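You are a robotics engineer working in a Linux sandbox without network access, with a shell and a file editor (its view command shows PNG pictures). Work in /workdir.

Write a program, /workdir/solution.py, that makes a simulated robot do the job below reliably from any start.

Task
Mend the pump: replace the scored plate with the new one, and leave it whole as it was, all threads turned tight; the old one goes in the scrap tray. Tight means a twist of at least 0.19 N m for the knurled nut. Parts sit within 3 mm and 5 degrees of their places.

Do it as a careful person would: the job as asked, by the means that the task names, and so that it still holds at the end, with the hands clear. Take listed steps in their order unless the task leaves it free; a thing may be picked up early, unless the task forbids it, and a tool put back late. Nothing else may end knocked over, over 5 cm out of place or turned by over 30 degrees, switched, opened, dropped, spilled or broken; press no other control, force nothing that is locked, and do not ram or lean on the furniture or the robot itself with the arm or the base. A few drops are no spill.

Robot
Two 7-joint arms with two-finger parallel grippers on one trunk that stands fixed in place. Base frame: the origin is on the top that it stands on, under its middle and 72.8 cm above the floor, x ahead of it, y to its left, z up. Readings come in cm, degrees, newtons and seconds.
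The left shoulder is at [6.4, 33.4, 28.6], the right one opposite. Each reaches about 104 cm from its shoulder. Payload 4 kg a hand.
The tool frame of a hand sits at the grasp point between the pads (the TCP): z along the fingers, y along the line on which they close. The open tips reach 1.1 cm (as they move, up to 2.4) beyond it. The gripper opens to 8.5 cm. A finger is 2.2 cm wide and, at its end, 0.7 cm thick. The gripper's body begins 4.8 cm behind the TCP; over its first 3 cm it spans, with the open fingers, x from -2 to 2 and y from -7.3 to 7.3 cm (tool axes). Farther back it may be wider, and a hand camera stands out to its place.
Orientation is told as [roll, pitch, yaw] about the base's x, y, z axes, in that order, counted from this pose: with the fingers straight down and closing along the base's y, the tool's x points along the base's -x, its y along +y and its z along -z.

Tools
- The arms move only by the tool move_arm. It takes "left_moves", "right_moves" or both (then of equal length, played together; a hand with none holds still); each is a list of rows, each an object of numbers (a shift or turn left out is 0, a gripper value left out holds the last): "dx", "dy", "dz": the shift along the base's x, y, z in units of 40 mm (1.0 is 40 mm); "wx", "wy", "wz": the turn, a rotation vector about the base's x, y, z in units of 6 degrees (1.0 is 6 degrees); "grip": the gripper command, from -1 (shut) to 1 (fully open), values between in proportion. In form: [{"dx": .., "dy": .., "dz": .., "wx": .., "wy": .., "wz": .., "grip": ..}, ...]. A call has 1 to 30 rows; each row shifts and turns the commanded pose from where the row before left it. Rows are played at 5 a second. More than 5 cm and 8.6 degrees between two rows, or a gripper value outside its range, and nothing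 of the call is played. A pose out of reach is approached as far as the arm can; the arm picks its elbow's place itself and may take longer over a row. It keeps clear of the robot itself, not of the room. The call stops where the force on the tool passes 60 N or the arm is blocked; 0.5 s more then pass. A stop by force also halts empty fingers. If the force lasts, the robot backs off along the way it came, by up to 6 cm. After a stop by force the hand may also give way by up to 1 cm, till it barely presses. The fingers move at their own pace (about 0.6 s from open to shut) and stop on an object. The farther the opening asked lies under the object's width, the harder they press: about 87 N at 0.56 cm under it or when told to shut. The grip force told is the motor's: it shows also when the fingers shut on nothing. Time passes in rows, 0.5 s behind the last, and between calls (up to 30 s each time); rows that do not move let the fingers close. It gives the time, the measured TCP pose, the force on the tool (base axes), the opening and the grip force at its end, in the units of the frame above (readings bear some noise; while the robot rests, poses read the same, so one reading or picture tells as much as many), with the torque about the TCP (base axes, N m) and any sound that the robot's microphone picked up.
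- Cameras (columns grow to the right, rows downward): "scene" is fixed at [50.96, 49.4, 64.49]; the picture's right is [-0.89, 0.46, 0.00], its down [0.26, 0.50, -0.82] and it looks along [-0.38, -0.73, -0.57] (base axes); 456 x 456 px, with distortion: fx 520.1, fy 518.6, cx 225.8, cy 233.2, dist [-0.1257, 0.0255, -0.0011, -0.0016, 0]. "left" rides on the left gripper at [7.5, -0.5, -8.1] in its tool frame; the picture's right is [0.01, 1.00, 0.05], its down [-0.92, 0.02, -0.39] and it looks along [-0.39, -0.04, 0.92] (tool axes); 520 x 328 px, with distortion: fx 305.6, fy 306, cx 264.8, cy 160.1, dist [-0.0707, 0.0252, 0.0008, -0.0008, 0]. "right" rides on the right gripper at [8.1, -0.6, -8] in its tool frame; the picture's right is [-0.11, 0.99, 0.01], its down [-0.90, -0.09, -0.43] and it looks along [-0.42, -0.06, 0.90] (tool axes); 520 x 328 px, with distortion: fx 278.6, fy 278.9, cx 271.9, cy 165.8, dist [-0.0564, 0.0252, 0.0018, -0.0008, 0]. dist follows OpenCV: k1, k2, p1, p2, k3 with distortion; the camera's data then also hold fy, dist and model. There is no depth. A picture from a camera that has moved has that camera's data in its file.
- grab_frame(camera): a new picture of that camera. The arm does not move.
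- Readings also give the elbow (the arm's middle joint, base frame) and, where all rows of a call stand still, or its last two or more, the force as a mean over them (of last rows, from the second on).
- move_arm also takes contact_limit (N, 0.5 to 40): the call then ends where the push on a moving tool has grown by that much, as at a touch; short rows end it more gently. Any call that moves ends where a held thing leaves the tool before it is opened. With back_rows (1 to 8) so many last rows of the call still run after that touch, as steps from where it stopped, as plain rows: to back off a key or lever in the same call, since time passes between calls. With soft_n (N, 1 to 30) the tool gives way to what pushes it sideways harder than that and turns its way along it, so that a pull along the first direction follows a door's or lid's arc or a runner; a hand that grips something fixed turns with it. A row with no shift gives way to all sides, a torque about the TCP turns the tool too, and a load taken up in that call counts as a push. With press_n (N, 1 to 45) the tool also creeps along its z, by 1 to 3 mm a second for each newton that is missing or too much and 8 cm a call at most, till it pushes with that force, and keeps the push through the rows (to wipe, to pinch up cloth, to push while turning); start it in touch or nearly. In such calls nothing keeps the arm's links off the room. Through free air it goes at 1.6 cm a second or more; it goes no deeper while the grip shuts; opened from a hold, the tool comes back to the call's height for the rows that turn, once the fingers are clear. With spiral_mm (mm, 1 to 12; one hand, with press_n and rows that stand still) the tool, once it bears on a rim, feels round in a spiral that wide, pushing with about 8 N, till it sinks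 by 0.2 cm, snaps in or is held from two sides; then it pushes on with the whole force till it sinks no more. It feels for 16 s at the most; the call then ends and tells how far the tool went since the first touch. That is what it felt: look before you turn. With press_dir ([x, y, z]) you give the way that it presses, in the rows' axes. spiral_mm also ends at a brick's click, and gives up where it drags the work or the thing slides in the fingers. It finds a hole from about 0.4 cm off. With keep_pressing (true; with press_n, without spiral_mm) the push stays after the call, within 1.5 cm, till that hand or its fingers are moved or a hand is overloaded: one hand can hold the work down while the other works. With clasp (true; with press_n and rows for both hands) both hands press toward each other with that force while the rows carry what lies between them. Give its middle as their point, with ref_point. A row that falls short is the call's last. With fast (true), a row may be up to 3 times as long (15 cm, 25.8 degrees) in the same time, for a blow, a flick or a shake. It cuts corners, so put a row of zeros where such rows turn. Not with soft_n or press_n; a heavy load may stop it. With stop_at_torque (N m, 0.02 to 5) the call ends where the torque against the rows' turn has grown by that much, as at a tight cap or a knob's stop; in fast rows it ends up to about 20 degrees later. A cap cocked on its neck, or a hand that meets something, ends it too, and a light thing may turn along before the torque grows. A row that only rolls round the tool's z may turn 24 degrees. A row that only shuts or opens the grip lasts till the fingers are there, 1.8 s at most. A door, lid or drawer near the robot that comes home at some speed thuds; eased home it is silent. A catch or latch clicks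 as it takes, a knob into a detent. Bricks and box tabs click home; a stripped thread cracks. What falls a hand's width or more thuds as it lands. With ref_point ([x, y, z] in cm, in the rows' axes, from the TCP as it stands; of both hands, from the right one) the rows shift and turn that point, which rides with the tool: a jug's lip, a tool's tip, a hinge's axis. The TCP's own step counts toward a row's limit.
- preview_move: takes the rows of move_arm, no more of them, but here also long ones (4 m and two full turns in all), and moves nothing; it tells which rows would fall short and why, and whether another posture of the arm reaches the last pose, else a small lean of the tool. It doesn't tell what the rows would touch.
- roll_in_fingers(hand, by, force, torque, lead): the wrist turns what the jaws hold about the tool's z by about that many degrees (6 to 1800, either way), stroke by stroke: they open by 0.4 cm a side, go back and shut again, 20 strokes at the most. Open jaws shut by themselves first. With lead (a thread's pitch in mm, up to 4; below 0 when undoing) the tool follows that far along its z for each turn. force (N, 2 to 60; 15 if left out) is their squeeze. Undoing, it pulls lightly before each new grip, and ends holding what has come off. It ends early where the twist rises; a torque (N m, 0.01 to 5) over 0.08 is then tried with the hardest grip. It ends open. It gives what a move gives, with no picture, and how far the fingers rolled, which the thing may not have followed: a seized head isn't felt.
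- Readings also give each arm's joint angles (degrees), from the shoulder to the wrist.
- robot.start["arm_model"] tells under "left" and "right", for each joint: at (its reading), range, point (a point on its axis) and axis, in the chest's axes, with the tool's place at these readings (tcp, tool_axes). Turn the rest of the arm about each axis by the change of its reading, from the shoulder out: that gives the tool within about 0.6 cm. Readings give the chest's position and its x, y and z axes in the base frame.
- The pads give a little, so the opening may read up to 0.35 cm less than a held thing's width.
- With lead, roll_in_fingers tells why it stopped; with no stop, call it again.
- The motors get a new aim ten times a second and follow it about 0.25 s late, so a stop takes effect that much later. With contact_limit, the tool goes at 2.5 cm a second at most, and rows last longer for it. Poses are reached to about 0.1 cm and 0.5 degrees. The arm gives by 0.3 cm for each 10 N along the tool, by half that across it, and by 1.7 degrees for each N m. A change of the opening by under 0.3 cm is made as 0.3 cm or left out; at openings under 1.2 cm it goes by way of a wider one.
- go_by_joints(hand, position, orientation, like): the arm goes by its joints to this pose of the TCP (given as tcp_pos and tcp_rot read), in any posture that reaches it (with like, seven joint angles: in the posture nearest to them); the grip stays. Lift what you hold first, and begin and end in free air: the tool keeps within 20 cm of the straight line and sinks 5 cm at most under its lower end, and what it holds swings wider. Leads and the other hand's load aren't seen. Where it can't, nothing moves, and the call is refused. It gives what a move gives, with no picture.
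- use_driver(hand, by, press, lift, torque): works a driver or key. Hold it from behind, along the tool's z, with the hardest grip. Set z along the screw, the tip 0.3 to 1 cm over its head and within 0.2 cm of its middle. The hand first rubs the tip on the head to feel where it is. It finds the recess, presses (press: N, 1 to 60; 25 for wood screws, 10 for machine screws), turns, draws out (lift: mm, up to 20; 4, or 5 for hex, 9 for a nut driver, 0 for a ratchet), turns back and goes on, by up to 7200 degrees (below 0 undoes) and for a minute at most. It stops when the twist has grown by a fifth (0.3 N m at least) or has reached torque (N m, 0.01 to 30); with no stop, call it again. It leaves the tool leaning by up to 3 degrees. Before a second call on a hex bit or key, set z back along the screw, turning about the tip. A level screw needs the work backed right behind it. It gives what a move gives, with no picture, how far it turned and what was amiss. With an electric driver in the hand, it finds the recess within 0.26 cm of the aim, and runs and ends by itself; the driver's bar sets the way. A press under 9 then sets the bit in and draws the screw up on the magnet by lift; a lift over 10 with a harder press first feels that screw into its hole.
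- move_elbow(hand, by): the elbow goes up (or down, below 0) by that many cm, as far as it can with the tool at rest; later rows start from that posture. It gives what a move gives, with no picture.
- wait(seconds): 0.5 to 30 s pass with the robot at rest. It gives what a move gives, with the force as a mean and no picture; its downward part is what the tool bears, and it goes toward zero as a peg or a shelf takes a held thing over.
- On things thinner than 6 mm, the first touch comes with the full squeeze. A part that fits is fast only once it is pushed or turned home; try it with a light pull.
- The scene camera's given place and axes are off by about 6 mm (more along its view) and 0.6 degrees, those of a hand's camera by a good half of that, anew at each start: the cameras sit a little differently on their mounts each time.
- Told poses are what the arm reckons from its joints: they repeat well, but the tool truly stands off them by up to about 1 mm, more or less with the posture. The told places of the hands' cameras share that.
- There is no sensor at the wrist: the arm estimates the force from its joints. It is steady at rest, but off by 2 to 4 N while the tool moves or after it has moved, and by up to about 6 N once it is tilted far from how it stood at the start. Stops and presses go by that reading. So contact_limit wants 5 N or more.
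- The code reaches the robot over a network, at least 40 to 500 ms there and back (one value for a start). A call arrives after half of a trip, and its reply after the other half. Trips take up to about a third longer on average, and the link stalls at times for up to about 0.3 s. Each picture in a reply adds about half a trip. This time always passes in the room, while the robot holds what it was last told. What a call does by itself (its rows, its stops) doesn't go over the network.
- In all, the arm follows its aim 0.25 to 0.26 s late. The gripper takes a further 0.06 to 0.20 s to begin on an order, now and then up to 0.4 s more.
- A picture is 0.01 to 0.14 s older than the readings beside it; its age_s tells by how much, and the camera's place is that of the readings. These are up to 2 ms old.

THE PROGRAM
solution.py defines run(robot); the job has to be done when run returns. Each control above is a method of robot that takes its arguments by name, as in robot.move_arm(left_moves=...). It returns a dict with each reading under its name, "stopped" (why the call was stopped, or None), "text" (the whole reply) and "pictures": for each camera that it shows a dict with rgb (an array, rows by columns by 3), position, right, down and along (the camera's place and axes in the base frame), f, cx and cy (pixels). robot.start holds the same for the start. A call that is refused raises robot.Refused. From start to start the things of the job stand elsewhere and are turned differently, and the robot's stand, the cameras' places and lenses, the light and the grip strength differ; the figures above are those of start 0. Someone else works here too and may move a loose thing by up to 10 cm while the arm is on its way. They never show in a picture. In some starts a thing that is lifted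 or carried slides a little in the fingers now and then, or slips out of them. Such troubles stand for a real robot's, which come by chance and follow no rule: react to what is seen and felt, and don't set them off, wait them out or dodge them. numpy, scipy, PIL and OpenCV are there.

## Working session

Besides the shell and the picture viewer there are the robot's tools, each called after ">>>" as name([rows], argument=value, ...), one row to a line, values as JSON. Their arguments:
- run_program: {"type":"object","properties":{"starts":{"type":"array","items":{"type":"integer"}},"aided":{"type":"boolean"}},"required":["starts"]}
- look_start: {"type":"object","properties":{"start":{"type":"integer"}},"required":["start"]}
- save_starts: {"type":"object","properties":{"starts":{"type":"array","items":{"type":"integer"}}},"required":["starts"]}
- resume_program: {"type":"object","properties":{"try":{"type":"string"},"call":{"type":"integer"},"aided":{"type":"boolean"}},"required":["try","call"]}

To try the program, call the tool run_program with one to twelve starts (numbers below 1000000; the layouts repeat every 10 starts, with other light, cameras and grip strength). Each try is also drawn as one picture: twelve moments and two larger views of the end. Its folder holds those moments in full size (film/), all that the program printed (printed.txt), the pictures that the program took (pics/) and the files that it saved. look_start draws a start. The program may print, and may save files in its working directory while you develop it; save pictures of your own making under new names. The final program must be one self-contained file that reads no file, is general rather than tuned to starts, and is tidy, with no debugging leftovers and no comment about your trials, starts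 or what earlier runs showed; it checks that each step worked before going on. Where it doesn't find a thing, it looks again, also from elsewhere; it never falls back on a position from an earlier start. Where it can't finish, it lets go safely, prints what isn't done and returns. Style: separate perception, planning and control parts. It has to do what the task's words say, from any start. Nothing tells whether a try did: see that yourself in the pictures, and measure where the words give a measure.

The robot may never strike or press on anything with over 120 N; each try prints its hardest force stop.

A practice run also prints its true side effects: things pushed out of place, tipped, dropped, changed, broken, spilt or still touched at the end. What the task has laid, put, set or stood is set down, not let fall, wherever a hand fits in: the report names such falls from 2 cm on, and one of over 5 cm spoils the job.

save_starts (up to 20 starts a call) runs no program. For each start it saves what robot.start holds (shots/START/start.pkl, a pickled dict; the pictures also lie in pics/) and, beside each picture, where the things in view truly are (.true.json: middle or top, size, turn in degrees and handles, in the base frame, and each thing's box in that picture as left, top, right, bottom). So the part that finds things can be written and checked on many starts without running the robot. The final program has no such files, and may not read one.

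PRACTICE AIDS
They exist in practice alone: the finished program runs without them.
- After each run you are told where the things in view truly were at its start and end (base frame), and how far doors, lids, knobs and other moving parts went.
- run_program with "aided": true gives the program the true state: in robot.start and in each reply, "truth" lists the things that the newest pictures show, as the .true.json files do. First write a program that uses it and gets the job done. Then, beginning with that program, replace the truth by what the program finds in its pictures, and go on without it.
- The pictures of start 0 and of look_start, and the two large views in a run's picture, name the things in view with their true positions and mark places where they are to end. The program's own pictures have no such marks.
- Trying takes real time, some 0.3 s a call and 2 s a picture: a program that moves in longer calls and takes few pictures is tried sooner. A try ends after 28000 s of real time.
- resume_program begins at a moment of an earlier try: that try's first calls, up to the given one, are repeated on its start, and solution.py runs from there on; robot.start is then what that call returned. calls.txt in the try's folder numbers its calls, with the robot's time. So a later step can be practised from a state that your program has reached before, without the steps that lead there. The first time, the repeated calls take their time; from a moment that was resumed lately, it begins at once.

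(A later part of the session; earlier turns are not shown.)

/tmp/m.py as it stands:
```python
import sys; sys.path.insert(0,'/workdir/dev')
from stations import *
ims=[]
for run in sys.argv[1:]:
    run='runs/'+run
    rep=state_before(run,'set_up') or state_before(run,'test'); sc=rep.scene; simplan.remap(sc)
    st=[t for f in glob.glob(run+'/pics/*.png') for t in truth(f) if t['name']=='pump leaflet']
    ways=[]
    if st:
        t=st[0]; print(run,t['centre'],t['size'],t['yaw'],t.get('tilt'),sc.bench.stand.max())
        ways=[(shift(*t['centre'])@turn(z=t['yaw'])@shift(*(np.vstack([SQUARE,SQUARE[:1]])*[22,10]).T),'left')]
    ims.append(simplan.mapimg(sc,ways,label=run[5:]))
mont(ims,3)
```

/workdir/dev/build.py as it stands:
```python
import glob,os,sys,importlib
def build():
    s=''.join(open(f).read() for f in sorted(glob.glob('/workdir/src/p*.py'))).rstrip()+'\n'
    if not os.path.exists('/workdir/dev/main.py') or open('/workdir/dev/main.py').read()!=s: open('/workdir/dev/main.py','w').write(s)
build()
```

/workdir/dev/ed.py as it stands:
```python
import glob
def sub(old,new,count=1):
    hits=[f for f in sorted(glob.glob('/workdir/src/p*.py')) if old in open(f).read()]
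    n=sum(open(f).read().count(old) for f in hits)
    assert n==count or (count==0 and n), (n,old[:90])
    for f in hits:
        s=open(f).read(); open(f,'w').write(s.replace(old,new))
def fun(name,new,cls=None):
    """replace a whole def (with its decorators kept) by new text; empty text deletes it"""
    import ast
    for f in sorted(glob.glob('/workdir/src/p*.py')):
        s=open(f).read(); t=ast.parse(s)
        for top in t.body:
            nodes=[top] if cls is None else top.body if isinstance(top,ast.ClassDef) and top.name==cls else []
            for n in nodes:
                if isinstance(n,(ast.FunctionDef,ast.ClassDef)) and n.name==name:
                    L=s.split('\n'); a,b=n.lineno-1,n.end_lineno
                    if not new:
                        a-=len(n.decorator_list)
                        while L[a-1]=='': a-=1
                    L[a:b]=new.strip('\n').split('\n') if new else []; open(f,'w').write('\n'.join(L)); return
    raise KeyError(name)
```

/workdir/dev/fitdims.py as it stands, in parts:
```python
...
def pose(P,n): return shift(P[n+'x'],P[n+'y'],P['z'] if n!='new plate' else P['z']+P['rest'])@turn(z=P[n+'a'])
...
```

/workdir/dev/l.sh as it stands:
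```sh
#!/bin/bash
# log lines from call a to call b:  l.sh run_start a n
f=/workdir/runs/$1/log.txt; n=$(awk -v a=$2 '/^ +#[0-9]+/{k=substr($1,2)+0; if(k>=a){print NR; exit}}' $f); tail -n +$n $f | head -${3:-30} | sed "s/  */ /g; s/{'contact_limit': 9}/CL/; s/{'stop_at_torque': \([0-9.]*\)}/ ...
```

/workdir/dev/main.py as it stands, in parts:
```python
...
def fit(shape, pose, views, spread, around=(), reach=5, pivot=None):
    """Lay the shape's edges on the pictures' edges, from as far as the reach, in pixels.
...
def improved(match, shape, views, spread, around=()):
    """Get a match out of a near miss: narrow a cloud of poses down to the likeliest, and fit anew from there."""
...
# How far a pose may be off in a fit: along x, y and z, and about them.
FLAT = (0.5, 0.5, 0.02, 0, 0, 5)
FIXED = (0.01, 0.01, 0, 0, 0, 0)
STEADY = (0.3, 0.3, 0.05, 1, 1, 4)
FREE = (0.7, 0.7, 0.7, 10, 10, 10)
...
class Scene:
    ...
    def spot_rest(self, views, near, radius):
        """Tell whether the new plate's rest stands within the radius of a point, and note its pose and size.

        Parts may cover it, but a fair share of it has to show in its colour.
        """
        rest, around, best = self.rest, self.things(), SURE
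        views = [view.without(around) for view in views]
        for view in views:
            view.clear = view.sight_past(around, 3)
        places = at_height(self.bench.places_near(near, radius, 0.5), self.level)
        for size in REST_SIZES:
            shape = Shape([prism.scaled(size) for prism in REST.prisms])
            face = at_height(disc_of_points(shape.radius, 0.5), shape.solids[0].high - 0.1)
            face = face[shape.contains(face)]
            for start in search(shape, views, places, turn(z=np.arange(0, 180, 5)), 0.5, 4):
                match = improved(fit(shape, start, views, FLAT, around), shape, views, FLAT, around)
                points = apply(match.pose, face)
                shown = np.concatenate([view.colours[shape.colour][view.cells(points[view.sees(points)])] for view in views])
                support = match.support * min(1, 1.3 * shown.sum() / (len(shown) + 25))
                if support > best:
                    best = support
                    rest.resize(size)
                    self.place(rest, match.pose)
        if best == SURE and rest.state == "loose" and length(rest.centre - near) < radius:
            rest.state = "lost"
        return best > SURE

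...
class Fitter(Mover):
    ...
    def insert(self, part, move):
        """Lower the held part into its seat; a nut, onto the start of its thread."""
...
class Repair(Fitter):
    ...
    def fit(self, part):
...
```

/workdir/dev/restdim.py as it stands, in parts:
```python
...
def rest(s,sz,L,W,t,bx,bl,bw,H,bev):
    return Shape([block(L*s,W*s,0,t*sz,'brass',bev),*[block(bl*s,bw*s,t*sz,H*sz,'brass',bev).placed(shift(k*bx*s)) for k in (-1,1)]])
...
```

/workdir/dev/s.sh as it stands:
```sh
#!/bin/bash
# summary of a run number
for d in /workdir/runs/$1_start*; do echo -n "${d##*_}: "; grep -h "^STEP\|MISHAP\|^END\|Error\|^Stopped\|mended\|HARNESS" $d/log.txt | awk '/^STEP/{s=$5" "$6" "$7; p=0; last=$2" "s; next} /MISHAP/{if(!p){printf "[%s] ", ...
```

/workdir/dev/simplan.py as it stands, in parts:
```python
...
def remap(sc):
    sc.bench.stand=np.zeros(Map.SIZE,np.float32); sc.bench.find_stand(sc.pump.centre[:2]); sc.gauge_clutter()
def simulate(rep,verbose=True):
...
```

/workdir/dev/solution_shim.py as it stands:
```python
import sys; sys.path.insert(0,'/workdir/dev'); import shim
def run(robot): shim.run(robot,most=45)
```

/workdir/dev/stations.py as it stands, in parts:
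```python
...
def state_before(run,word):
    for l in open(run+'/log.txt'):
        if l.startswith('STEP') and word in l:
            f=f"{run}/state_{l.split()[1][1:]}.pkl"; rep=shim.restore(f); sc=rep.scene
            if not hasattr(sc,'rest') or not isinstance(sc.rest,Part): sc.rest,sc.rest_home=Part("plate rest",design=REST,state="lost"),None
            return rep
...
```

```bash
cd /workdir && grep -v "^      #" runs/034_start403/log.txt | cut -c1-150 | sed -n '/find_things/,/set_up/p' | grep -v "look_at\|match_pump"; cat > /tmp/m3.py <<'E'
import sys; sys.path.insert(0,'/workdir/dev')
from stations import *
rep=state_before('runs/034_start403','set_up'); sc=rep.scene
print(sc.level,sc.rest.pose,sc.rest.scale,[a.level for a in rep.arms.values()])
v=rep.overviews[-1]; p=sc.parts['new plate']
old=M.fit
def f(*a,**k):
    r=old(*a,**k); print(f"{a[1][2,3]:.2f}>{r.pose[2,3]:.2f}:{r.support:.2f}",end=' '); return r
M.fit=f
print(sc.spot_rest([v],p.centre,p.shape.radius+6),sc.rest.pose[:3,3],sc.rest.scale)
E
python /tmp/m3.py | cut -c1-900
```

```text
STEP #30 t=71 real=52,162MB find_things
  find_pump
    sightings ['(22.55,35.72,-0.01 h-139.2 t0.3)'] 6.6s
    plan station Move(54,left,None,(34.18,35.66,0.00 h-124.2 t0.0)) 10.2s
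  calibrate
    calib [-0.02 -0.16 -0.4 ] [-0.06  0.13  0.08] (22.52,35.71,-0.29 h-139.2 t0.0) 0.9987084243119583
  find_tray
    077_left.png tray True (43.57,62.02,-0.29 h69.2 t0.0) [21.18 11.26  6.8 ] [{'name': 'scrap tray', 'top': [43.4, 62.0, 0.1], 'size': [20.7, 10.8], 
    081_left.png tray True (43.47,62.09,-0.29 h70.6 t0.0) [21.15 11.18  6.8 ] [{'name': 'scrap tray', 'top': [43.4, 62.0, 0.1], 'size': [20.7, 10.8], 
  find new plate
    sightings ['(5.96,13.92,0.71 h38.1 t1.6)', '(2.08,19.51,0.71 h22.3 t3.4)', '(93.81,59.07,0.72 h130.6 t1.2)', '(89.12,71.50,0.71 h130.8 t1.6)', '(9
    086_left.png locate new plate 1 22 | 0.70 (5.40,12.94,-0.20 h38.4 t4.7) ERR [ 0.11  0.01 -0.2 ] yaw 0.4 truetilt 7 | 0.36 (0.49,17.23,4.21 h16.4 t
STEP #69 t=162 real=201,314MB set_up
-0.2870071885082148 [[ 0.96 -0.28  0.    0.81]
 [ 0.28  0.96  0.   18.08]
 [ 0.    0.    1.   -0.97]
 [ 0.    0.    0.    1.  ]] 1.03 [np.float64(-0.2870071885082148), None]
-0.29>-0.29:0.49 -0.23>-0.23:0.50 -0.25>-0.25:0.49 -0.24>-0.24:0.49 -0.29>-0.29:0.43 -0.23>-0.23:0.42 -0.24>-0.24:0.47 -0.28>-0.28:0.41 -0.20>-0.20:0.40 -0.20>-0.20:0.36 -0.23>-0.23:0.46 -0.29>-0.29:0.27 -0.30>-0.30:0.26 -0.28>-0.28:0.27 -0.28>-0.28:0.26 -0.29>-0.29:0.11 -0.29>-0.29:0.13 -0.25>-0.25:0.10 -0.28>-0.28:0.13 -0.29>-0.29:0.50 -0.24>-0.24:0.51 0.08>0.09:0.59 -0.11>-0.11:0.54 0.12>0.12:0.61 0.13>0.13:0.60 0.14>0.14:0.61 -0.29>-0.29:0.47 -0.33>-0.33:0.46 -0.30>-0.30:0.48 -0.29>-0.29:0.48 -0.29>-0.29:0.31 -0.31>-0.31:0.30 -0.28>-0.28:0.33 -0.22>-0.22:0.31 -0.29>-0.29:0.09 -0.28>-0.28:0.04 -0.30>-0.30:0.07 -0.29>-0.29:0.04 -0.29>-0.29:0.71 -0.27>-0.27:0.71 -0.26>-0.26:0.71 -0.27>-0.27:0.71 -0.29>-0.29:0.44 -0.30>-0.30:0.42 -0.29>-0.29:0.42 -0.27>-0.27:0.42 -0.29>-0.29:0.31 -0.30>-0.30:0.31 -0.18>-0.18:0.31 -0.26>-0.26:0.30 -0.29>-0.29:0.27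 -0.22>-0.22:0.19 -0.28>-0.28:0.27 -0.29>-
```

```bash
cd /workdir && python - <<'E'
import sys; sys.path.insert(0,'dev')
from ed import *
sub("""                match = improved(fit(shape, start, views, FLAT, around), shape, views, FLAT, around)
""","""                match = improved(fit(shape, start, views, ON_BENCH, around), shape, views, ON_BENCH, around)
""")
sub("""FLAT = (0.5, 0.5, 0.02, 0, 0, 5)
""","""FLAT = (0.5, 0.5, 0.02, 0, 0, 5)
ON_BENCH = (0.5, 0.5, 0, 0, 0, 5)
""")
E
python /tmp/m3.py | tail -c 100; cat dev/rest.py; python /tmp/m.py 030_start288 034_start343 034_start403 | cut -c1-20,60-
```

```text
52 -0.29>-0.29:0.52 -0.29>-0.29:0.52 -0.29>-0.29:0.52 -0.29>-0.29:0.52 True [ 0.6  17.93 -0.29] 1.0
from restplan import *
o=''
for run in sorted(sum([glob.glob(f'runs/{a}*') for a in sys.argv[1:]],[])):
    L=open(run+'/log.txt').read()
    for n in [int(x) for x in re.findall(r'(\d+)_\w+.png locate new plate 1 ',L)][:1]:
        v=view(run,n); tr=T(v.f,'plate rest')
        sc=scene_of([x for x in seen(run) if int(x[0].split('_')[0])>=n and any(nm=='new plate' and st=='loose' for nm,_,st in x[4])][0]); p=sc.parts['new plate']
        ok=sc.spot_rest([v],p.centre,p.shape.radius+6); t=tr[0]; e=-1
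        if ok: e=length((apply(tpose(t),at_height(SQUARE*np.array(t['size'][:2])/2,0.))[:,None]-apply(sc.rest.pose,sc.rest.shape.corners[:4]))[...,:2]).min(1).max()
        o+=f' {run[-3:]}:{e:.1f}'
print(o)
runs/030_start288 [-8.0 0 30.0
runs/034_start343 [48.0 0 30.0
runs/034_start403 [48.0 0 30.0
```

View /workdir/dev/a.png

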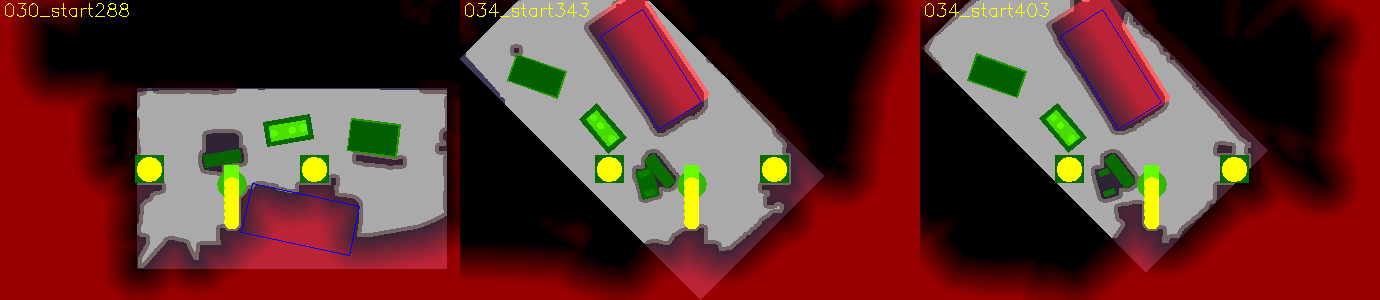

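```bash
cd /workdir/dev && python build.py; cd /workdir && python dev/rest.py 026_ 029_ 032_ 034_start[34][0-4] 2>&1 | tail -3; tail -12 dev/simplan.py
```

```text
    sc=scene_of([x for x in seen(run) if int(x[0].split('_')[0])>=n and any(nm=='new plate' and st=='loose' for nm,_,st in x[4])][0]); p=sc.parts['new plate']
                ~~~~~~~~~~~~~~~~~~~~~~~~~~~~~~~~~~~~~~~~~~~~~~~~~~~~~~~~~~~~~~~~~~~~~~~~~~~~~~~~~~~~~~~~~~~~~~~~~~~~~~~~~~~~~~~~~^^^
IndexError: list index out of range
            if m2.place==place: break
            o+='>'
        pl.reserved.pop(p,None); out.append(o)
        if n=='new plate': img=mapimg(sc,ways)
    if verbose: print(' '.join(out),f'{time.time()-t0:.0f}s')
    return ok,img
if __name__=='__main__':
    ims=[]
    for s in sys.argv[2:]:
        rep=shim.restore(states(f'runs/{sys.argv[1]}_start{s}')[2]); remap(rep.scene); print(s,end=' ')
        ok,im=simulate(rep); cv2.putText(im,s,(3,16),0,0.6,(0,255,255),1); ims.append(im)
    mont(ims,4 if len(ims)>6 else 3)
```

```bash
cd /workdir && python dev/rest.py 026_ 029_ 032_ 034_start403 034_start413 034_start343 2>&1 | tail -3; cat > /tmp/m4.py <<'E'
import sys; sys.path.insert(0,'/workdir/dev')
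from stations import *
for run in sys.argv[1:]:
    rep=state_before('runs/'+run,'set_up') or state_before('runs/'+run,'test'); simplan.remap(rep.scene); print(run[-3:],end=' '); simplan.simulate(rep)
E
python /tmp/m4.py 034_start413 034_start333 032_start268 029_start276 029_start277 029_start272 029_start275 2>&1 | cut -c1-420
```

```text
 240:0.2 241:0.8 242:0.2 243:0.2 244:0.1 245:0.2 246:0.3 247:0.2 248:0.2 249:0.2 253:0.2 270:0.2 271:0.4 272:0.2 274:0.1 275:0.2 276:0.3 277:0.3 278:0.3 279:0.2 283:0.1 286:0.2 208:0.1 248:0.2 268:0.1 288:0.4 343:0.2 403:0.1 413:0.1
413 station 39 right d=[9. 0.] coup:r35(15,15) firs:r21 seco:r25 cove:r60(10,10)^22 seal:r51(15,15) idle:r24 driv:r27 gear:r41(10,10) scor:l64(20,20) new:r37(7,5) gear:r13(10,10) driv:r5 idle:r0 seal:r26(20,20) cove:r14(10,10)^22 seco:r1 firs:r0 coup:r19(15,15) 14s
333 station 39 right d=[9. 0.] coup:r35(15,15) firs:r27 seco:r21 cove:r61(10,10)^22 seal:r54(15,15) idle:r27 driv:r25 gear:r38(5,5) scor:l64(20,20) new:r36(8,5) gear:r8(5,5) driv:r1 idle:r0 seal:r26(20,20) cove:r14(10,10)^22 seco:r5 firs:r0 coup:r19(15,15) 14s
268 station 0 left d=[0. 0.] coup:l27 firs:l16 seco:l26 cove:l37(5,5) seal:l35(10,10) idle:l21 driv:l22 gear:l13 scor:r65(20,20) new:r75(21,20) gear:l25 driv:l0 idle:l0 seal:l13(10,10) cove:l8(5,5) seco:l0 firs:l0 coup:l0 7s
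276 station 31 left d=[5.4 0. ] coup:l20 firs:l13 seco:l15 cove:l28 seal:l23 idle:l13 driv:l14 gear:l16 scor:l13(5,5) new:r157(34,25)>l25 gear:l0 driv:l0 idle:l0 seal:l0 cove:l0 seco:l0 firs:l1 coup:l0 9s
277 station 27 left d=[3.4 0. ] coup:l25 firs:l21 seco:l24 cove:l47(15,15) seal:l30 idle:l19 driv:l21 gear:l22 scor:r44(10,10) new:r17(10,10) gear:r16(10,10) driv:l25 idle:l0 seal:l0 cove:l20(15,15) seco:l0 firs:l3 coup:l5 7s
272 station 32 left d=[5.4 0. ] coup:l20 firs:l18 seco:l14 cove:l43(10,10) seal:l30(5,5) idle:l13 driv:l11 gear:l23 scor:l8(5,5) new:l71(33,40) gear:l4 driv:l0 idle:l0 seal:l8(5,5) cove:l13(10,10) seco:l0 firs:l0 coup:l0 18s
275 station 9 left d=[0. 0.] coup:l33 firs:l23 seco:l22 cove:r66(10,10) seal:r33(10,10) idle:r47(15,15) driv:r45(15,15) gear:r28(10,10) scor:l38(5,5) new:l29(18,15) gear:l8(5,5) driv:l0 idle:l9 seal:r39(10,10) cove:r13(10,10) seco:l25 firs:l0 coup:l0 7s
```

```bash
cd /workdir && python dev/build.py && cp -r src /tmp/src_035 && cp dev/solution_shim.py solution.py
```

```text
(no output)
```

>>> run_program(starts=[420,421,422,333,424,425,426,427,428,429,413,438], aided=true)

```text
start 420: the program ran to its end; ended at 2625 s after 1334 calls; force stops 0; side effects: none; picture: runs/035_start420/film.png
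truly, at the start (base frame, cm): new plate middle [12.1, 4.7, 1.0], turned 94.0 degrees; gear case middle [20.1, -22.8, 4.2], turned 94.0 degrees; drive gear middle [20.2, -24.3, 6.3], turned 94.0 degrees; idler gear middle [20.0, -21.4, 5.1], turned 112.0 degrees; pump cover middle [20.1, -22.8, 6.2], turned 94.0 degrees; shaft coupling middle [20.2, -24.3, 8.4], turned 94.0 degrees; knurled nut middle [20.5, -28.8, 7.7], turned 158.0 degrees; knurled nut middle [19.7, -16.9, 7.7], turned -59.0 degrees; scrap tray top [3.8, -57.4, -0.5], turned 59.0 degrees; pump base middle [20.1, -22.8, 3.7], turned 94.0 degrees
truly, at the end (base frame, cm): gear case middle [20.2, -22.9, 4.2], turned 94.0 degrees; drive gear middle [20.2, -24.4, 6.3], turned 94.0 degrees; idler gear middle [20.1, -21.4, 5.1], turned 113.0 degrees; pump cover middle [20.1, -22.9, 6.2], turned 94.0 degrees; shaft coupling middle [20.2, -24.4, 8.4], turned 94.0 degrees; knurled nut middle [20.6, -28.9, 7.6], turned 28.0 degrees; knurled nut middle [19.7, -17.0, 7.6], turned -158.0 degrees; scored plate middle [3.8, -57.6, -0.1], turned -122.0 degrees; scrap tray top [3.8, -57.4, -0.5], turned 59.0 degrees

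start 421: the program ran to its end; ended at 1886 s after 1184 calls; force stops 0; side effects: none; picture: runs/035_start421/film.png
truly, at the start (base frame, cm): new plate middle [9.9, 15.8, 0.5], turned 101.0 degrees; gear case middle [21.8, -10.3, 4.0], turned 102.0 degrees; idler gear middle [21.5, -8.9, 4.8], turned 120.0 degrees; pump cover middle [21.8, -10.3, 5.9], turned 102.0 degrees; shaft coupling middle [22.1, -11.7, 8.0], turned 102.0 degrees; knurled nut middle [23.0, -15.8, 7.4], turned -57.0 degrees; knurled nut middle [20.6, -4.8, 7.4], turned 8.0 degrees; scrap tray top [22.1, -34.8, -0.4], turned 90.0 degrees; scrap tray middle [22.1, -34.8, 1.0], turned 90.0 degrees; pump base middle [21.8, -10.3, 3.5], turned 102.0 degrees
truly, at the end (base frame, cm): gear case middle [21.8, -10.3, 4.0], turned 102.0 degrees; idler gear middle [21.4, -9.0, 4.8], turned 120.0 degrees; pump cover middle [21.7, -10.4, 5.9], turned 102.0 degrees; shaft coupling middle [22.0, -11.7, 8.0], turned 104.0 degrees; knurled nut middle [22.9, -15.9, 7.2], turned 171.0 degrees; knurled nut middle [20.6, -4.8, 7.2], turned -134.0 degrees; scored plate middle [21.9, -34.9, 0.0], turned 90.0 degrees; scrap tray top [22.1, -34.8, -0.4], turned 90.0 degrees

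start 422: the program ran to its end; ended at 2336 s after 1221 calls; force stops 0; side effects: none; picture: runs/035_start422/film.png
truly, at the start (base frame, cm): new plate middle [39.9, -49.8, 0.9], turned -53.0 degrees; gear case middle [18.0, -31.3, 4.1], turned -52.0 degrees; idler gear middle [18.9, -32.4, 4.9], turned -34.0 degrees; pump cover middle [18.0, -31.3, 6.0], turned -52.0 degrees; shaft coupling middle [17.2, -30.2, 8.1], turned -52.0 degrees; knurled nut middle [14.6, -26.9, 7.3], turned -52.0 degrees; knurled nut middle [21.4, -35.7, 7.4], turned 108.0 degrees; scored plate middle [18.0, -31.3, 3.1], turned -52.0 degrees; scrap tray top [14.6, 4.2, -0.2], turned -48.0 degrees; pump leaflet middle [50.2, -18.2, 12.4], turned -60.0 degrees; plate rest middle [36.7, -42.9, 0.2], turned -102.0 degrees
truly, at the end (base frame, cm): new plate middle [18.0, -31.3, 3.1], turned -52.0 degrees; gear case middle [18.0, -31.3, 4.1], turned -52.0 degrees; idler gear middle [18.9, -32.4, 4.9], turned -34.0 degrees; seal plate middle [18.1, -31.4, 5.1], turned -52.0 degrees; pump cover middle [18.1, -31.3, 6.0], turned -52.0 degrees; shaft coupling middle [17.2, -30.2, 8.0], turned -53.0 degrees; knurled nut middle [14.7, -26.9, 7.3], turned -127.0 degrees; knurled nut middle [21.5, -35.7, 7.3], turned 23.0 degrees; scored plate middle [15.3, 3.5, 0.2], turned -47.0 degrees; scrap tray top [14.6, 4.2, -0.2], turned -48.0 degrees

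start 333: the program ran to its end; ended at 2106 s after 1186 calls; force stops 0; side effects: none; picture: runs/035_start333/film.png
truly, at the start (base frame, cm): new plate middle [5.4, 12.8, 0.3], turned -142.0 degrees; gear case middle [22.5, 35.7, 4.5], turned -139.0 degrees; seal plate middle [22.5, 35.7, 5.5], turned -139.0 degrees; pump cover middle [22.5, 35.7, 6.4], turned -139.0 degrees; shaft coupling middle [23.6, 36.6, 8.5], turned -139.0 degrees; knurled nut middle [26.8, 39.4, 7.7], turned -139.0 degrees; knurled nut middle [18.2, 32.0, 7.8], turned 84.0 degrees; scored plate middle [22.5, 35.7, 3.4], turned -139.0 degrees; scrap tray top [43.4, 62.0, 0.1], turned -110.0 degrees; pump leaflet middle [45.4, 16.9, 13.9], turned -146.0 degrees; scrap tray middle [43.4, 62.0, 1.4], turned -110.0 degrees; pump base middle [22.5, 35.7, 4.0], turned -139.0 degrees
truly, at the end (base frame, cm): new plate middle [22.5, 35.7, 3.4], turned -139.0 degrees; gear case middle [22.5, 35.7, 4.5], turned -139.0 degrees; drive gear middle [23.6, 36.6, 6.5], turned -139.0 degrees; seal plate middle [22.6, 35.7, 5.5], turned -139.0 degrees; pump cover middle [22.5, 35.6, 6.4], turned -139.0 degrees; shaft coupling middle [23.6, 36.6, 8.5], turned -138.0 degrees; knurled nut middle [26.9, 39.4, 7.7], turned 154.0 degrees; knurled nut middle [18.3, 32.0, 7.7], turned 157.0 degrees; scored plate middle [43.3, 62.0, 0.4], turned -110.0 degrees; scrap tray top [43.4, 62.0, 0.1], turned -110.0 degrees; pump leaflet middle [45.4, 16.9, 13.9], turned -146.0 degrees

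start 424: the program ran to its end; ended at 1819 s after 1162 calls; force stops 0; side effects: none; picture: runs/035_start424/film.png
truly, at the start (base frame, cm): new plate middle [7.1, 12.2, 0.9], turned 101.0 degrees; gear case middle [18.8, -14.0, 4.4], turned 102.0 degrees; idler gear middle [18.5, -12.5, 5.2], turned 120.0 degrees; pump cover middle [18.8, -14.0, 6.3], turned 102.0 degrees; shaft coupling middle [19.1, -15.4, 8.5], turned 102.0 degrees; knurled nut middle [20.0, -19.6, 7.7], turned -137.0 degrees; knurled nut middle [17.6, -8.3, 7.8], turned 52.0 degrees; scrap tray top [22.3, -39.4, -0.1], turned 109.0 degrees; scrap tray middle [22.3, -39.4, 1.2], turned 109.0 degrees; pump base middle [18.8, -14.0, 3.9], turned 102.0 degrees
truly, at the end (base frame, cm): gear case middle [18.8, -14.0, 4.4], turned 102.0 degrees; idler gear middle [18.5, -12.6, 5.2], turned 122.0 degrees; pump cover middle [18.8, -14.0, 6.3], turned 102.0 degrees; shaft coupling middle [19.0, -15.3, 8.5], turned 101.0 degrees; knurled nut middle [19.9, -19.6, 7.6], turned 66.0 degrees; knurled nut middle [17.6, -8.3, 7.6], turned -140.0 degrees; scored plate middle [22.5, -40.5, 0.2], turned -71.0 degrees; scrap tray top [22.3, -39.4, -0.1], turned 109.0 degrees

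start 425: the program ran to its end; ended at 2521 s after 1074 calls; force stops 0; side effects: gp seal on the floor; picture: runs/035_start425/film.png
truly, at the start (base frame, cm): new plate middle [8.0, 16.2, 0.2], turned 78.0 degrees; gear case middle [10.9, -12.4, 4.4], turned 85.0 degrees; idler gear middle [11.1, -11.0, 5.2], turned 103.0 degrees; pump cover middle [10.9, -12.4, 6.2], turned 85.0 degrees; shaft coupling middle [10.8, -13.8, 8.3], turned 85.0 degrees; knurled nut middle [10.5, -18.0, 7.7], turned -93.0 degrees; knurled nut middle [11.4, -6.8, 7.5], turned 85.0 degrees; scrap tray top [20.9, -40.1, 0.0], turned 86.0 degrees; scrap tray middle [20.9, -40.1, 1.3], turned 86.0 degrees
truly, at the end (base frame, cm): new plate middle [10.9, -12.5, 3.3], turned 85.0 degrees; gear case middle [10.9, -12.4, 4.4], turned 86.0 degrees; drive gear middle [10.8, -13.8, 6.3], turned 86.0 degrees; idler gear middle [11.0, -11.0, 5.2], turned 105.0 degrees; seal plate middle [48.0, -17.4, -72.1], turned 94.0 degrees; pump cover middle [22.0, -61.1, 0.2], turned -65.0 degrees; shaft coupling middle [26.1, -21.0, 1.2], turned 0.0 degrees; knurled nut middle [18.9, -24.2, 0.4], turned 18.0 degrees; knurled nut middle [22.0, -7.2, 0.4], turned 121.0 degrees; scored plate middle [20.4, -39.2, 0.3], turned 86.0 degrees; scrap tray top [20.6, -40.4, 0.0], turned 85.0 degrees

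start 426: the program ran to its end; ended at 2038 s after 1284 calls; force stops 0; side effects: none; picture: runs/035_start426/film.png
truly, at the start (base frame, cm): new plate middle [20.3, -44.6, 1.7], turned -81.0 degrees; gear case middle [11.2, -17.5, 4.8], turned -83.0 degrees; seal plate middle [11.2, -17.5, 5.9], turned -83.0 degrees; pump cover middle [11.2, -17.5, 6.7], turned -83.0 degrees; shaft coupling middle [11.1, -16.1, 8.9], turned -83.0 degrees; knurled nut middle [10.6, -11.8, 8.1], turned -83.0 degrees; knurled nut middle [11.9, -23.2, 8.2], turned 125.0 degrees; scored plate middle [11.2, -17.5, 3.7], turned -83.0 degrees; scrap tray top [17.1, 8.7, 0.3], turned -103.0 degrees; pump leaflet middle [47.5, -25.4, 13.9], turned -85.0 degrees; plate rest middle [19.4, -47.7, 0.8], turned -140.0 degrees
truly, at the end (base frame, cm): new plate middle [11.2, -17.6, 3.7], turned -83.0 degrees; gear case middle [11.2, -17.6, 4.8], turned -83.0 degrees; seal plate middle [11.2, -17.6, 5.9], turned -83.0 degrees; pump cover middle [11.2, -17.6, 6.7], turned -83.0 degrees; shaft coupling middle [11.1, -16.1, 8.9], turned -83.0 degrees; knurled nut middle [10.6, -11.9, 8.0], turned -46.0 degrees; knurled nut middle [11.9, -23.3, 8.0], turned 113.0 degrees; scored plate middle [16.9, 7.8, 0.7], turned -103.0 degrees; scrap tray top [17.1, 8.7, 0.3], turned -103.0 degrees; scrap tray middle [17.1, 8.7, 1.6], turned -103.0 degrees

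start 427: the program ran to its end; ended at 1968 s after 1220 calls; force stops 0; side effects: none; picture: runs/035_start427/film.png
truly, at the start (base frame, cm): new plate middle [12.8, 11.4, 1.5], turned 81.0 degrees; gear case middle [14.9, -17.1, 4.9], turned 82.0 degrees; seal plate middle [14.9, -17.1, 5.9], turned 82.0 degrees; pump cover middle [14.9, -17.1, 6.8], turned 82.0 degrees; shaft coupling middle [14.7, -18.6, 9.1], turned 82.0 degrees; knurled nut middle [14.1, -23.0, 8.5], turned 178.0 degrees; knurled nut middle [15.7, -11.3, 8.3], turned -108.0 degrees; scored plate middle [14.9, -17.1, 3.7], turned 82.0 degrees; scrap tray top [25.4, -47.1, 0.2], turned 96.0 degrees; scrap tray middle [25.4, -47.1, 1.6], turned 96.0 degrees; pump base middle [14.9, -17.1, 4.3], turned 82.0 degrees
truly, at the end (base frame, cm): new plate middle [14.9, -17.1, 3.7], turned 82.0 degrees; gear case middle [14.9, -17.1, 4.9], turned 82.0 degrees; seal plate middle [14.9, -17.1, 5.9], turned 82.0 degrees; pump cover middle [14.9, -17.1, 6.8], turned 82.0 degrees; shaft coupling middle [14.7, -18.7, 9.1], turned 87.0 degrees; knurled nut middle [14.1, -23.0, 8.2], turned -44.0 degrees; knurled nut middle [15.7, -11.2, 8.2], turned -68.0 degrees; scored plate middle [25.2, -45.2, 0.6], turned 96.0 degrees; scrap tray top [25.4, -47.1, 0.2], turned 96.0 degrees

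start 428: the program ran to its end; ended at 1900 s after 1123 calls; force stops 0; side effects: none; picture: runs/035_start428/film.png
truly, at the start (base frame, cm): new plate middle [10.7, 3.9, 0.0], turned 99.0 degrees; gear case middle [21.5, -22.6, 4.4], turned 100.0 degrees; pump cover middle [21.5, -22.6, 6.4], turned 100.0 degrees; shaft coupling middle [21.8, -24.0, 8.6], turned 100.0 degrees; knurled nut middle [22.6, -28.4, 7.9], turned 70.0 degrees; knurled nut middle [20.5, -16.8, 8.0], turned 102.0 degrees; scrap tray middle [18.8, -56.5, 1.3], turned 83.0 degrees
truly, at the end (base frame, cm): gear case middle [21.5, -22.5, 4.4], turned 100.0 degrees; pump cover middle [21.4, -22.5, 6.4], turned 100.0 degrees; shaft coupling middle [21.7, -24.0, 8.6], turned 101.0 degrees; knurled nut middle [22.5, -28.3, 7.8], turned -42.0 degrees; knurled nut middle [20.4, -16.7, 7.8], turned 151.0 degrees

start 429: the program ran to its end; ended at 2960 s after 1688 calls; force stops 0; side effects: none; picture: runs/035_start429/film.png
truly, at the start (base frame, cm): new plate middle [18.4, -22.6, 0.7], turned -95.0 degrees; gear case middle [14.2, 5.7, 3.9], turned -94.0 degrees; seal plate middle [14.2, 5.7, 4.9], turned -94.0 degrees; pump cover middle [14.2, 5.7, 5.7], turned -94.0 degrees; shaft coupling middle [14.3, 7.1, 7.8], turned -94.0 degrees; knurled nut middle [14.6, 11.3, 7.3], turned -163.0 degrees; knurled nut middle [13.9, 0.1, 7.1], turned 105.0 degrees; scored plate middle [14.2, 5.7, 2.8], turned -94.0 degrees; scrap tray top [24.6, 28.8, -0.5], turned -69.0 degrees; pump leaflet middle [44.0, -8.9, 11.8], turned -107.0 degrees; scrap tray middle [24.6, 28.8, 0.9], turned -69.0 degrees; pump base middle [14.2, 5.7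, 3.4], turned -94.0 degrees; plate rest middle [17.4, -19.6, -0.2], turned -126.0 degrees
truly, at the end (base frame, cm): new plate middle [14.3, 5.8, 2.8], turned -94.0 degrees; gear case middle [14.2, 5.9, 3.9], turned -94.0 degrees; drive gear middle [14.3, 7.3, 5.8], turned -95.0 degrees; idler gear middle [14.1, 4.4, 4.7], turned -76.0 degrees; seal plate middle [14.2, 5.9, 4.9], turned -95.0 degrees; pump cover middle [14.2, 5.9, 5.7], turned -95.0 degrees; shaft coupling middle [14.3, 7.3, 7.8], turned -96.0 degrees; knurled nut middle [14.6, 11.4, 7.0], turned 128.0 degrees; knurled nut middle [13.8, 0.3, 7.0], turned 59.0 degrees; scored plate middle [24.7, 28.8, -0.1], turned -69.0 degrees; scrap tray top [24.6, 28.8, -0.5], turned -69.0 degrees; pump leaflet middle [44.0, -8.9, 11.8], turned -107.0 degrees

start 413: the program ran to its end; ended at 2366 s after 1479 calls; force stops 0; side effects: none; picture: runs/035_start413/film.png
truly, at the start (base frame, cm): new plate middle [5.4, 12.9, 0.3], turned -142.0 degrees; gear case middle [22.5, 35.7, 4.5], turned -139.0 degrees; seal plate middle [22.5, 35.7, 5.5], turned -139.0 degrees; pump cover middle [22.5, 35.7, 6.4], turned -139.0 degrees; shaft coupling middle [23.6, 36.6, 8.5], turned -139.0 degrees; knurled nut middle [26.8, 39.4, 7.7], turned -139.0 degrees; knurled nut middle [18.2, 32.0, 7.8], turned 84.0 degrees; scored plate middle [22.5, 35.7, 3.4], turned -139.0 degrees; scrap tray top [43.4, 62.0, 0.1], turned -110.0 degrees; pump leaflet middle [46.0, 16.5, 13.9], turned -148.0 degrees; scrap tray middle [43.4, 62.0, 1.4], turned -110.0 degrees; pump base middle [22.5, 35.7, 4.0], turned -139.0 degrees
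truly, at the end (base frame, cm): new plate middle [22.5, 35.7, 3.4], turned -139.0 degrees; gear case middle [22.5, 35.7, 4.5], turned -139.0 degrees; idler gear middle [21.4, 34.7, 5.3], turned -117.0 degrees; seal plate middle [22.5, 35.6, 5.5], turned -139.0 degrees; pump cover middle [22.5, 35.6, 6.4], turned -139.0 degrees; shaft coupling middle [23.5, 36.6, 8.5], turned -140.0 degrees; knurled nut middle [26.8, 39.3, 7.7], turned 52.0 degrees; knurled nut middle [18.2, 31.9, 7.7], turned -149.0 degrees; scored plate middle [37.0, 63.7, 0.4], turned -90.0 degrees; scrap tray top [36.8, 63.8, 0.1], turned -92.0 degrees; pump leaflet middle [46.5, 15.8, 13.9], turned -146.0 degrees

start 438: the program ran to its end; ended at 1961 s after 1267 calls; force stops 0; side effects: none; picture: runs/035_start438/film.png
truly, at the start (base frame, cm): new plate middle [10.7, 3.9, 0.0], turned 99.0 degrees; gear case middle [21.5, -22.6, 4.4], turned 100.0 degrees; seal plate middle [21.5, -22.6, 5.5], turned 100.0 degrees; pump cover middle [21.5, -22.6, 6.4], turned 100.0 degrees; shaft coupling middle [21.8, -24.1, 8.6], turned 100.0 degrees; knurled nut middle [22.6, -28.4, 7.9], turned 70.0 degrees; knurled nut middle [20.5, -16.8, 8.0], turned 102.0 degrees; scored plate middle [21.5, -22.6, 3.3], turned 100.0 degrees; scrap tray middle [18.8, -56.5, 1.3], turned 83.0 degrees
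truly, at the end (base frame, cm): new plate middle [21.4, -22.6, 3.3], turned 100.0 degrees; gear case middle [21.5, -22.6, 4.4], turned 100.0 degrees; seal plate middle [21.5, -22.6, 5.5], turned 100.0 degrees; pump cover middle [21.5, -22.5, 6.4], turned 100.0 degrees; shaft coupling middle [21.7, -24.0, 8.6], turned 101.0 degrees; knurled nut middle [22.5, -28.4, 7.8], turned -121.0 degrees; knurled nut middle [20.4, -16.8, 7.8], turned -95.0 degrees; scored plate middle [18.7, -56.4, 0.2], turned -97.0 degrees
```

```bash
cd /workdir && cp dev/main.py solution.py; bash dev/s.sh 035 | cut -c1-260
```

```text
start333: [fit drive gear]  #620 the drive gear has moved; The pump is mended. last #1184 withdraw   | END t=2106 real=4457
start413: [take_off first nut]  #273 a part slipped out of the fingers;[take_off idler gear]  #524 a part slipped out of the fingers; #553 the idler gear isn't where it was;[take_off gear case]  #614 a part slipped out of the fingers;[scrap scored plate]  #677
start420: [fit new plate]  #575 the new plate doesn't go into its seat; #596 the new plate doesn't come free; #618 the new plate doesn't come free;[fit seal plate]  #727 a part slipped out of the fingers; The pump is mended. last #1331 withdraw   | END t=2624 
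start421: [fit coupling ]  #1103 the coupling isn't where it was; The pump is mended. last #1182 withdraw   | END t=1886 real=4814
start422:  The pump is mended. last #1219 withdraw   | END t=2336 real=5242
start424:  The pump is mended. last #1159 withdraw   | END t=1819 real=4397
start425: [take_off coupling ]  #92 something is in the way of the coupling;[take_off second nut]  #397 a part slipped out of the fingers;[fit gear case]  #638 a part slipped out of the fingers;[fit seal plate]  #746 a part slipped out of the fingers; #810 the
start426: [scrap scored plate]  #478 a part slipped out of the fingers;[fit new plate]  #557 the new plate has moved; #614 a part slipped out of the fingers; The pump is mended. last #1282 withdraw   | END t=2038 real=4481
start427: [fit seal plate]  #631 a part slipped out of the fingers; The pump is mended. last #1218 withdraw   | END t=1968 real=4712
start428:  The pump is mended. last #1121 withdraw   | END t=1900 real=4461
start429: [fit new plate]  #532 the new plate doesn't go into its seat;[fit first nut]  #1343 the first nut doesn't get tight; #1509 the first nut doesn't get tight; The pump is mended. last #1686 withdraw   | END t=2960 real=7239
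start438:  The pump is mended. last #1265 withdraw   | END t=1961 real=4991
```

View /workdir/runs/035_start425/film.png

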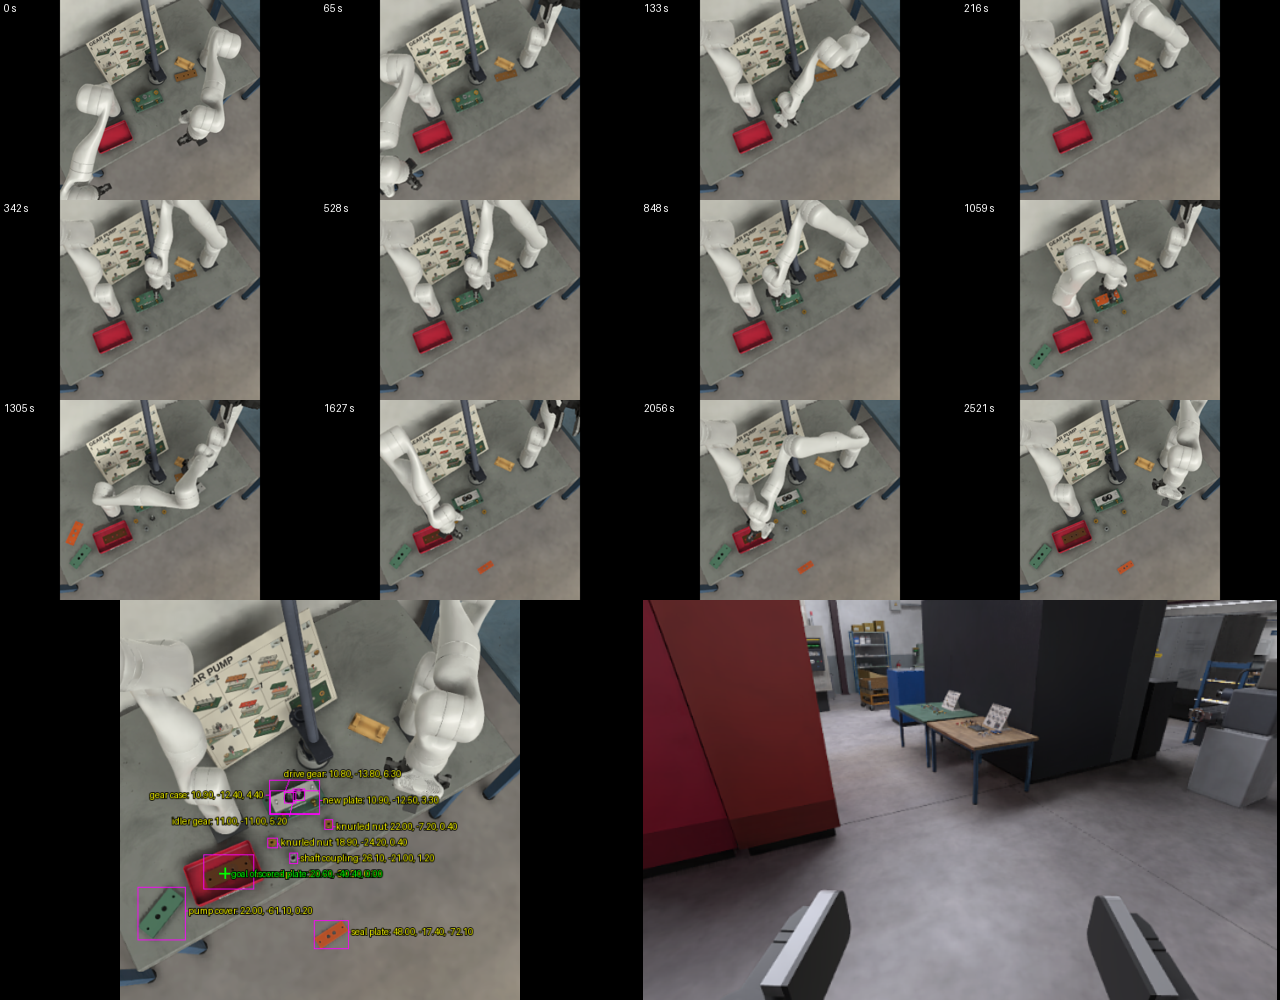

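```bash
cd /workdir && bash dev/l.sh 035_start425 738 22 200; bash dev/l.sh 035_start425 86 16 200;  bash dev/s.sh 035 | grep "start413\|start425"
```

```text
 #738 1537.2 r 2 [8.15 -59.22 5.46] [0 -9.8 130.1] F [-0 0 0] Mz 0.17 w 7.51 0.0 q [-71 29 12 132 -1 28 33] 
 #739 1539.9 r 9 CL [8.21 -59.18 1.87] [0 -9.8 130.1] F [1 1 0] Mz 0.25 w 7.51 0.0 q [-72 35 10 133 -2 21 33] 
 799 spot seal plate True 0.89/0.89/0.89x1 loose (8.01,-58.96,-0.33 h-50.1 t0.0) ERR [0.01 0.04 0.02] yaw -0.1 tt 0 0.0s
 #741 1541.7 r 2 [8.23 -59.2 1.98] [0.2 -10.2 129.6] F [1 1 0] Mz 0.36 w 7.51 0.1 q [-71 35 11 133 -2 22 32] 
 #742 1543.9 r 2 [8.22 -59.2 1.98] [0.2 -10.2 129.6] F [1 1 1] Mz 0.24 w 5.12 41.8 q [-71 35 11 133 -2 22 32] 
 #743 1545.9 r 5 CL [8.16 -59.15 3.55] [0.2 -10.2 129.6] F [0 -0 -1] Mz -0.02 w 5.12 41.0 q [-71 32 11 132 -2 25 32] 
 803 spot_held seal plate True 0.86/0.86/0.25x13 held (7.93,-58.91,1.25 h-50.1 t0.1) ERR [0.03 0.09 0 ] yaw -0.1 tt 0 0.1s
 plan move seal plate seat Move(4,right,seat,(10.80,-12.44,5.16 h85.1 t0.0)) 0.0s
 put seal plate Move(4,right,seat,(10.80,-12.44,5.16 h85.1 t0.0))
 insert seal plate Move(4,right,seat,(10.80,-12.44,5.16 h85.1 t0.0))
 #746 1552.1 r 30 [28.84 -33.43 6.82] [0.5 -10 -149.1] F [1 -1 -0] Mz 0.06 w 4.64 0.1 q [-1 24 -7 137 16 29 10] STOP stopped in row 22 (right hand): the held thing left the tool 
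MISHAP #746 a part slipped out of the fingers
Trying anew, as a part slipped out of the fingers.
 recover
 #747 1555.1 r wait {'seconds': 2.0} [28.83 -33.45 6.81] [0.4 -10 -149.1] F [1 -1 -0] Mz 0.05 w 4.64 0.0 q [-1 24 -7 137 16 29 10] HEARD thud 
 #748 1557.0 r 2 [28.83 -33.45 6.81] [0.4 -10 -149.1] F [1 -1 -0] Mz 0.06 w 5.84 0.2 q [-1 24 -7 137 16 29 10] 
 look_at_pump
 look_at [10.8 -12.44 3.9 ] 28 None
 #750 1560.8 r 12 [13.52 -10.82 21.06] [0.2 0.2 -150 ] F [0 1 -1] Mz 0.24 w 5.84 0.0 q [40 -2 -30 128 -1 54 -39] 
 #751 1562.5 r 2 [13.55 -10.84 21.04] [0.2 0.1 -150.1] F [0 1 -0] Mz 0.25 w 8.52 0.1 q [40 -2 -30 128 -1 54 -39] 
 811 spot_pump True 0.54/0.63/0.63x2 (10.81,-12.45,-0.33 h85.2 t0.0) ERR [-0.09 -0.05 0 ] yaw 0.2 tt 0 0.1s
 find seal plate
 #88 227.9 l 22 [20.05 -0.98 3.97] [0.2 0.2 -4.3] F [1 -1 -0] Mz -0.08 w 2.37 46.6 q [53 36 -19 120 25 28 93] 
 113 spot_held coupling True 0.06/0.22/0.21x31 held (19.98,-1.02,0.21 h-34.8 t0.8) ERR [0.16 -0.02 0.5 ] yaw 2.2 tt 0 0.2s
 #90 229.8 l 2 [20.16 -1.04 4.93] [0.4 0.8 -5.2] F [-0 0 -1] Mz -0.13 w 2.37 46.9 q [51 35 -21 119 24 30 95] 
 #91 232.0 l 7 CL [20.06 -0.98 3.98] [0.4 0.9 -5.2] F [-0 -0 2] Mz -0.18 w 2.37 46.4 q [52 36 -20 120 25 28 94] STOP stopped in row 6 (left hand): force 
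 #92 233.5 l 4 CL [20.06 -0.99 3.98] [0.4 0.9 -5.2] F [-0 0 0] Mz -0.19 w 2.37 46.9 q [52 37 -21 120 25 29 94] STOP stopped in row 3 (left hand): force 
MISHAP #92 something is in the way of the coupling
Trying anew, as something is in the way of the coupling.
 recover
 #93 235.2 l 4 CL [20.13 -0.99 4.9 ] [0.4 0.8 -5.2] F [-0 -0 -2] Mz -0.32 w 2.37 46.2 q [51 35 -22 119 24 30 95] 
 look_at_pump
 look_at [10.95 -12.39 3.91] 28 None
 #95 240.6 l 20 [20.67 -20.45 18.87] [0.1 0.5 60.1] F [1 0 -1] Mz -0.09 w 2.37 46.3 q [71 39 -6 73 4 68 43] 
 121 spot_pump True 0.69/0.72/0.72x2 (10.90,-12.43,-0.33 h85.4 t0.0) ERR [-0 -0.03 0 ] yaw 0.4 tt 0 0.2s
 plan move coupling bench Move(26,left,bench,(26.00,-21.00,-0.36 h-0.4 t0.0)) 0.1s
 put coupling Move(26,left,bench,(26.00,-21.00,-0.36 h-0.4 t0.0))
 set_down coupling Move(26,left,bench,(26.00,-21.00,-0.36 h-0.4 t0.0))
start413: [take_off first nut]  #273 a part slipped out of the fingers;[take_off idler gear]  #524 a part slipped out of the fingers; #553 the idler gear isn't where it was;[take_off gear case]  #614 a part slipped out of the fingers;[scrap scored plate]  #677 something is in the way of the scored plate;[fit drive gear]  #763 the drive gear isn't where it was;[fit cover ]  #873 a part slipped out of the fingers;[fit first nut]  #1131 the first nut has moved; #1136 the first nut has moved; The pump is mended. last #1477 withdraw   | END t=2366 real=4849
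start425: [take_off coupling ]  #92 something is in the way of the coupling;[take_off second nut]  #397 a part slipped out of the fingers;[fit gear case]  #638 a part slipped out of the fingers;[fit seal plate]  #746 a part slipped out of the fingers; #810 the fingers didn't close on the seal plate; #815 the seal plate isn't where it was; #854 the fingers didn't close on the seal plate; #868 the fingers didn't close on the seal plate; #873 the seal plate isn't where it was; #911 the fingers didn't close on the seal plate; #919 the seal plate isn't where it was; #961 the fingers didn't close on the seal plate; #974 the fingers didn't close on the seal plate; #987 the fingers didn't close on the seal plate; #998 the fingers didn't close on the seal plate; #1007 the fingers didn't close on the seal plate; #1017 the fingers didn't close on the seal plate; #1027 the seal plate isn't where it was; #1071 the fingers didn't close on the seal plate; Stopped, as the fingers didn't close on the seal plate. Not done: fit the seal plate; fit the cover; fit the second nut; fit the first nut; fit the co last #1072 withdraw   | END t=2521 real=4607
```

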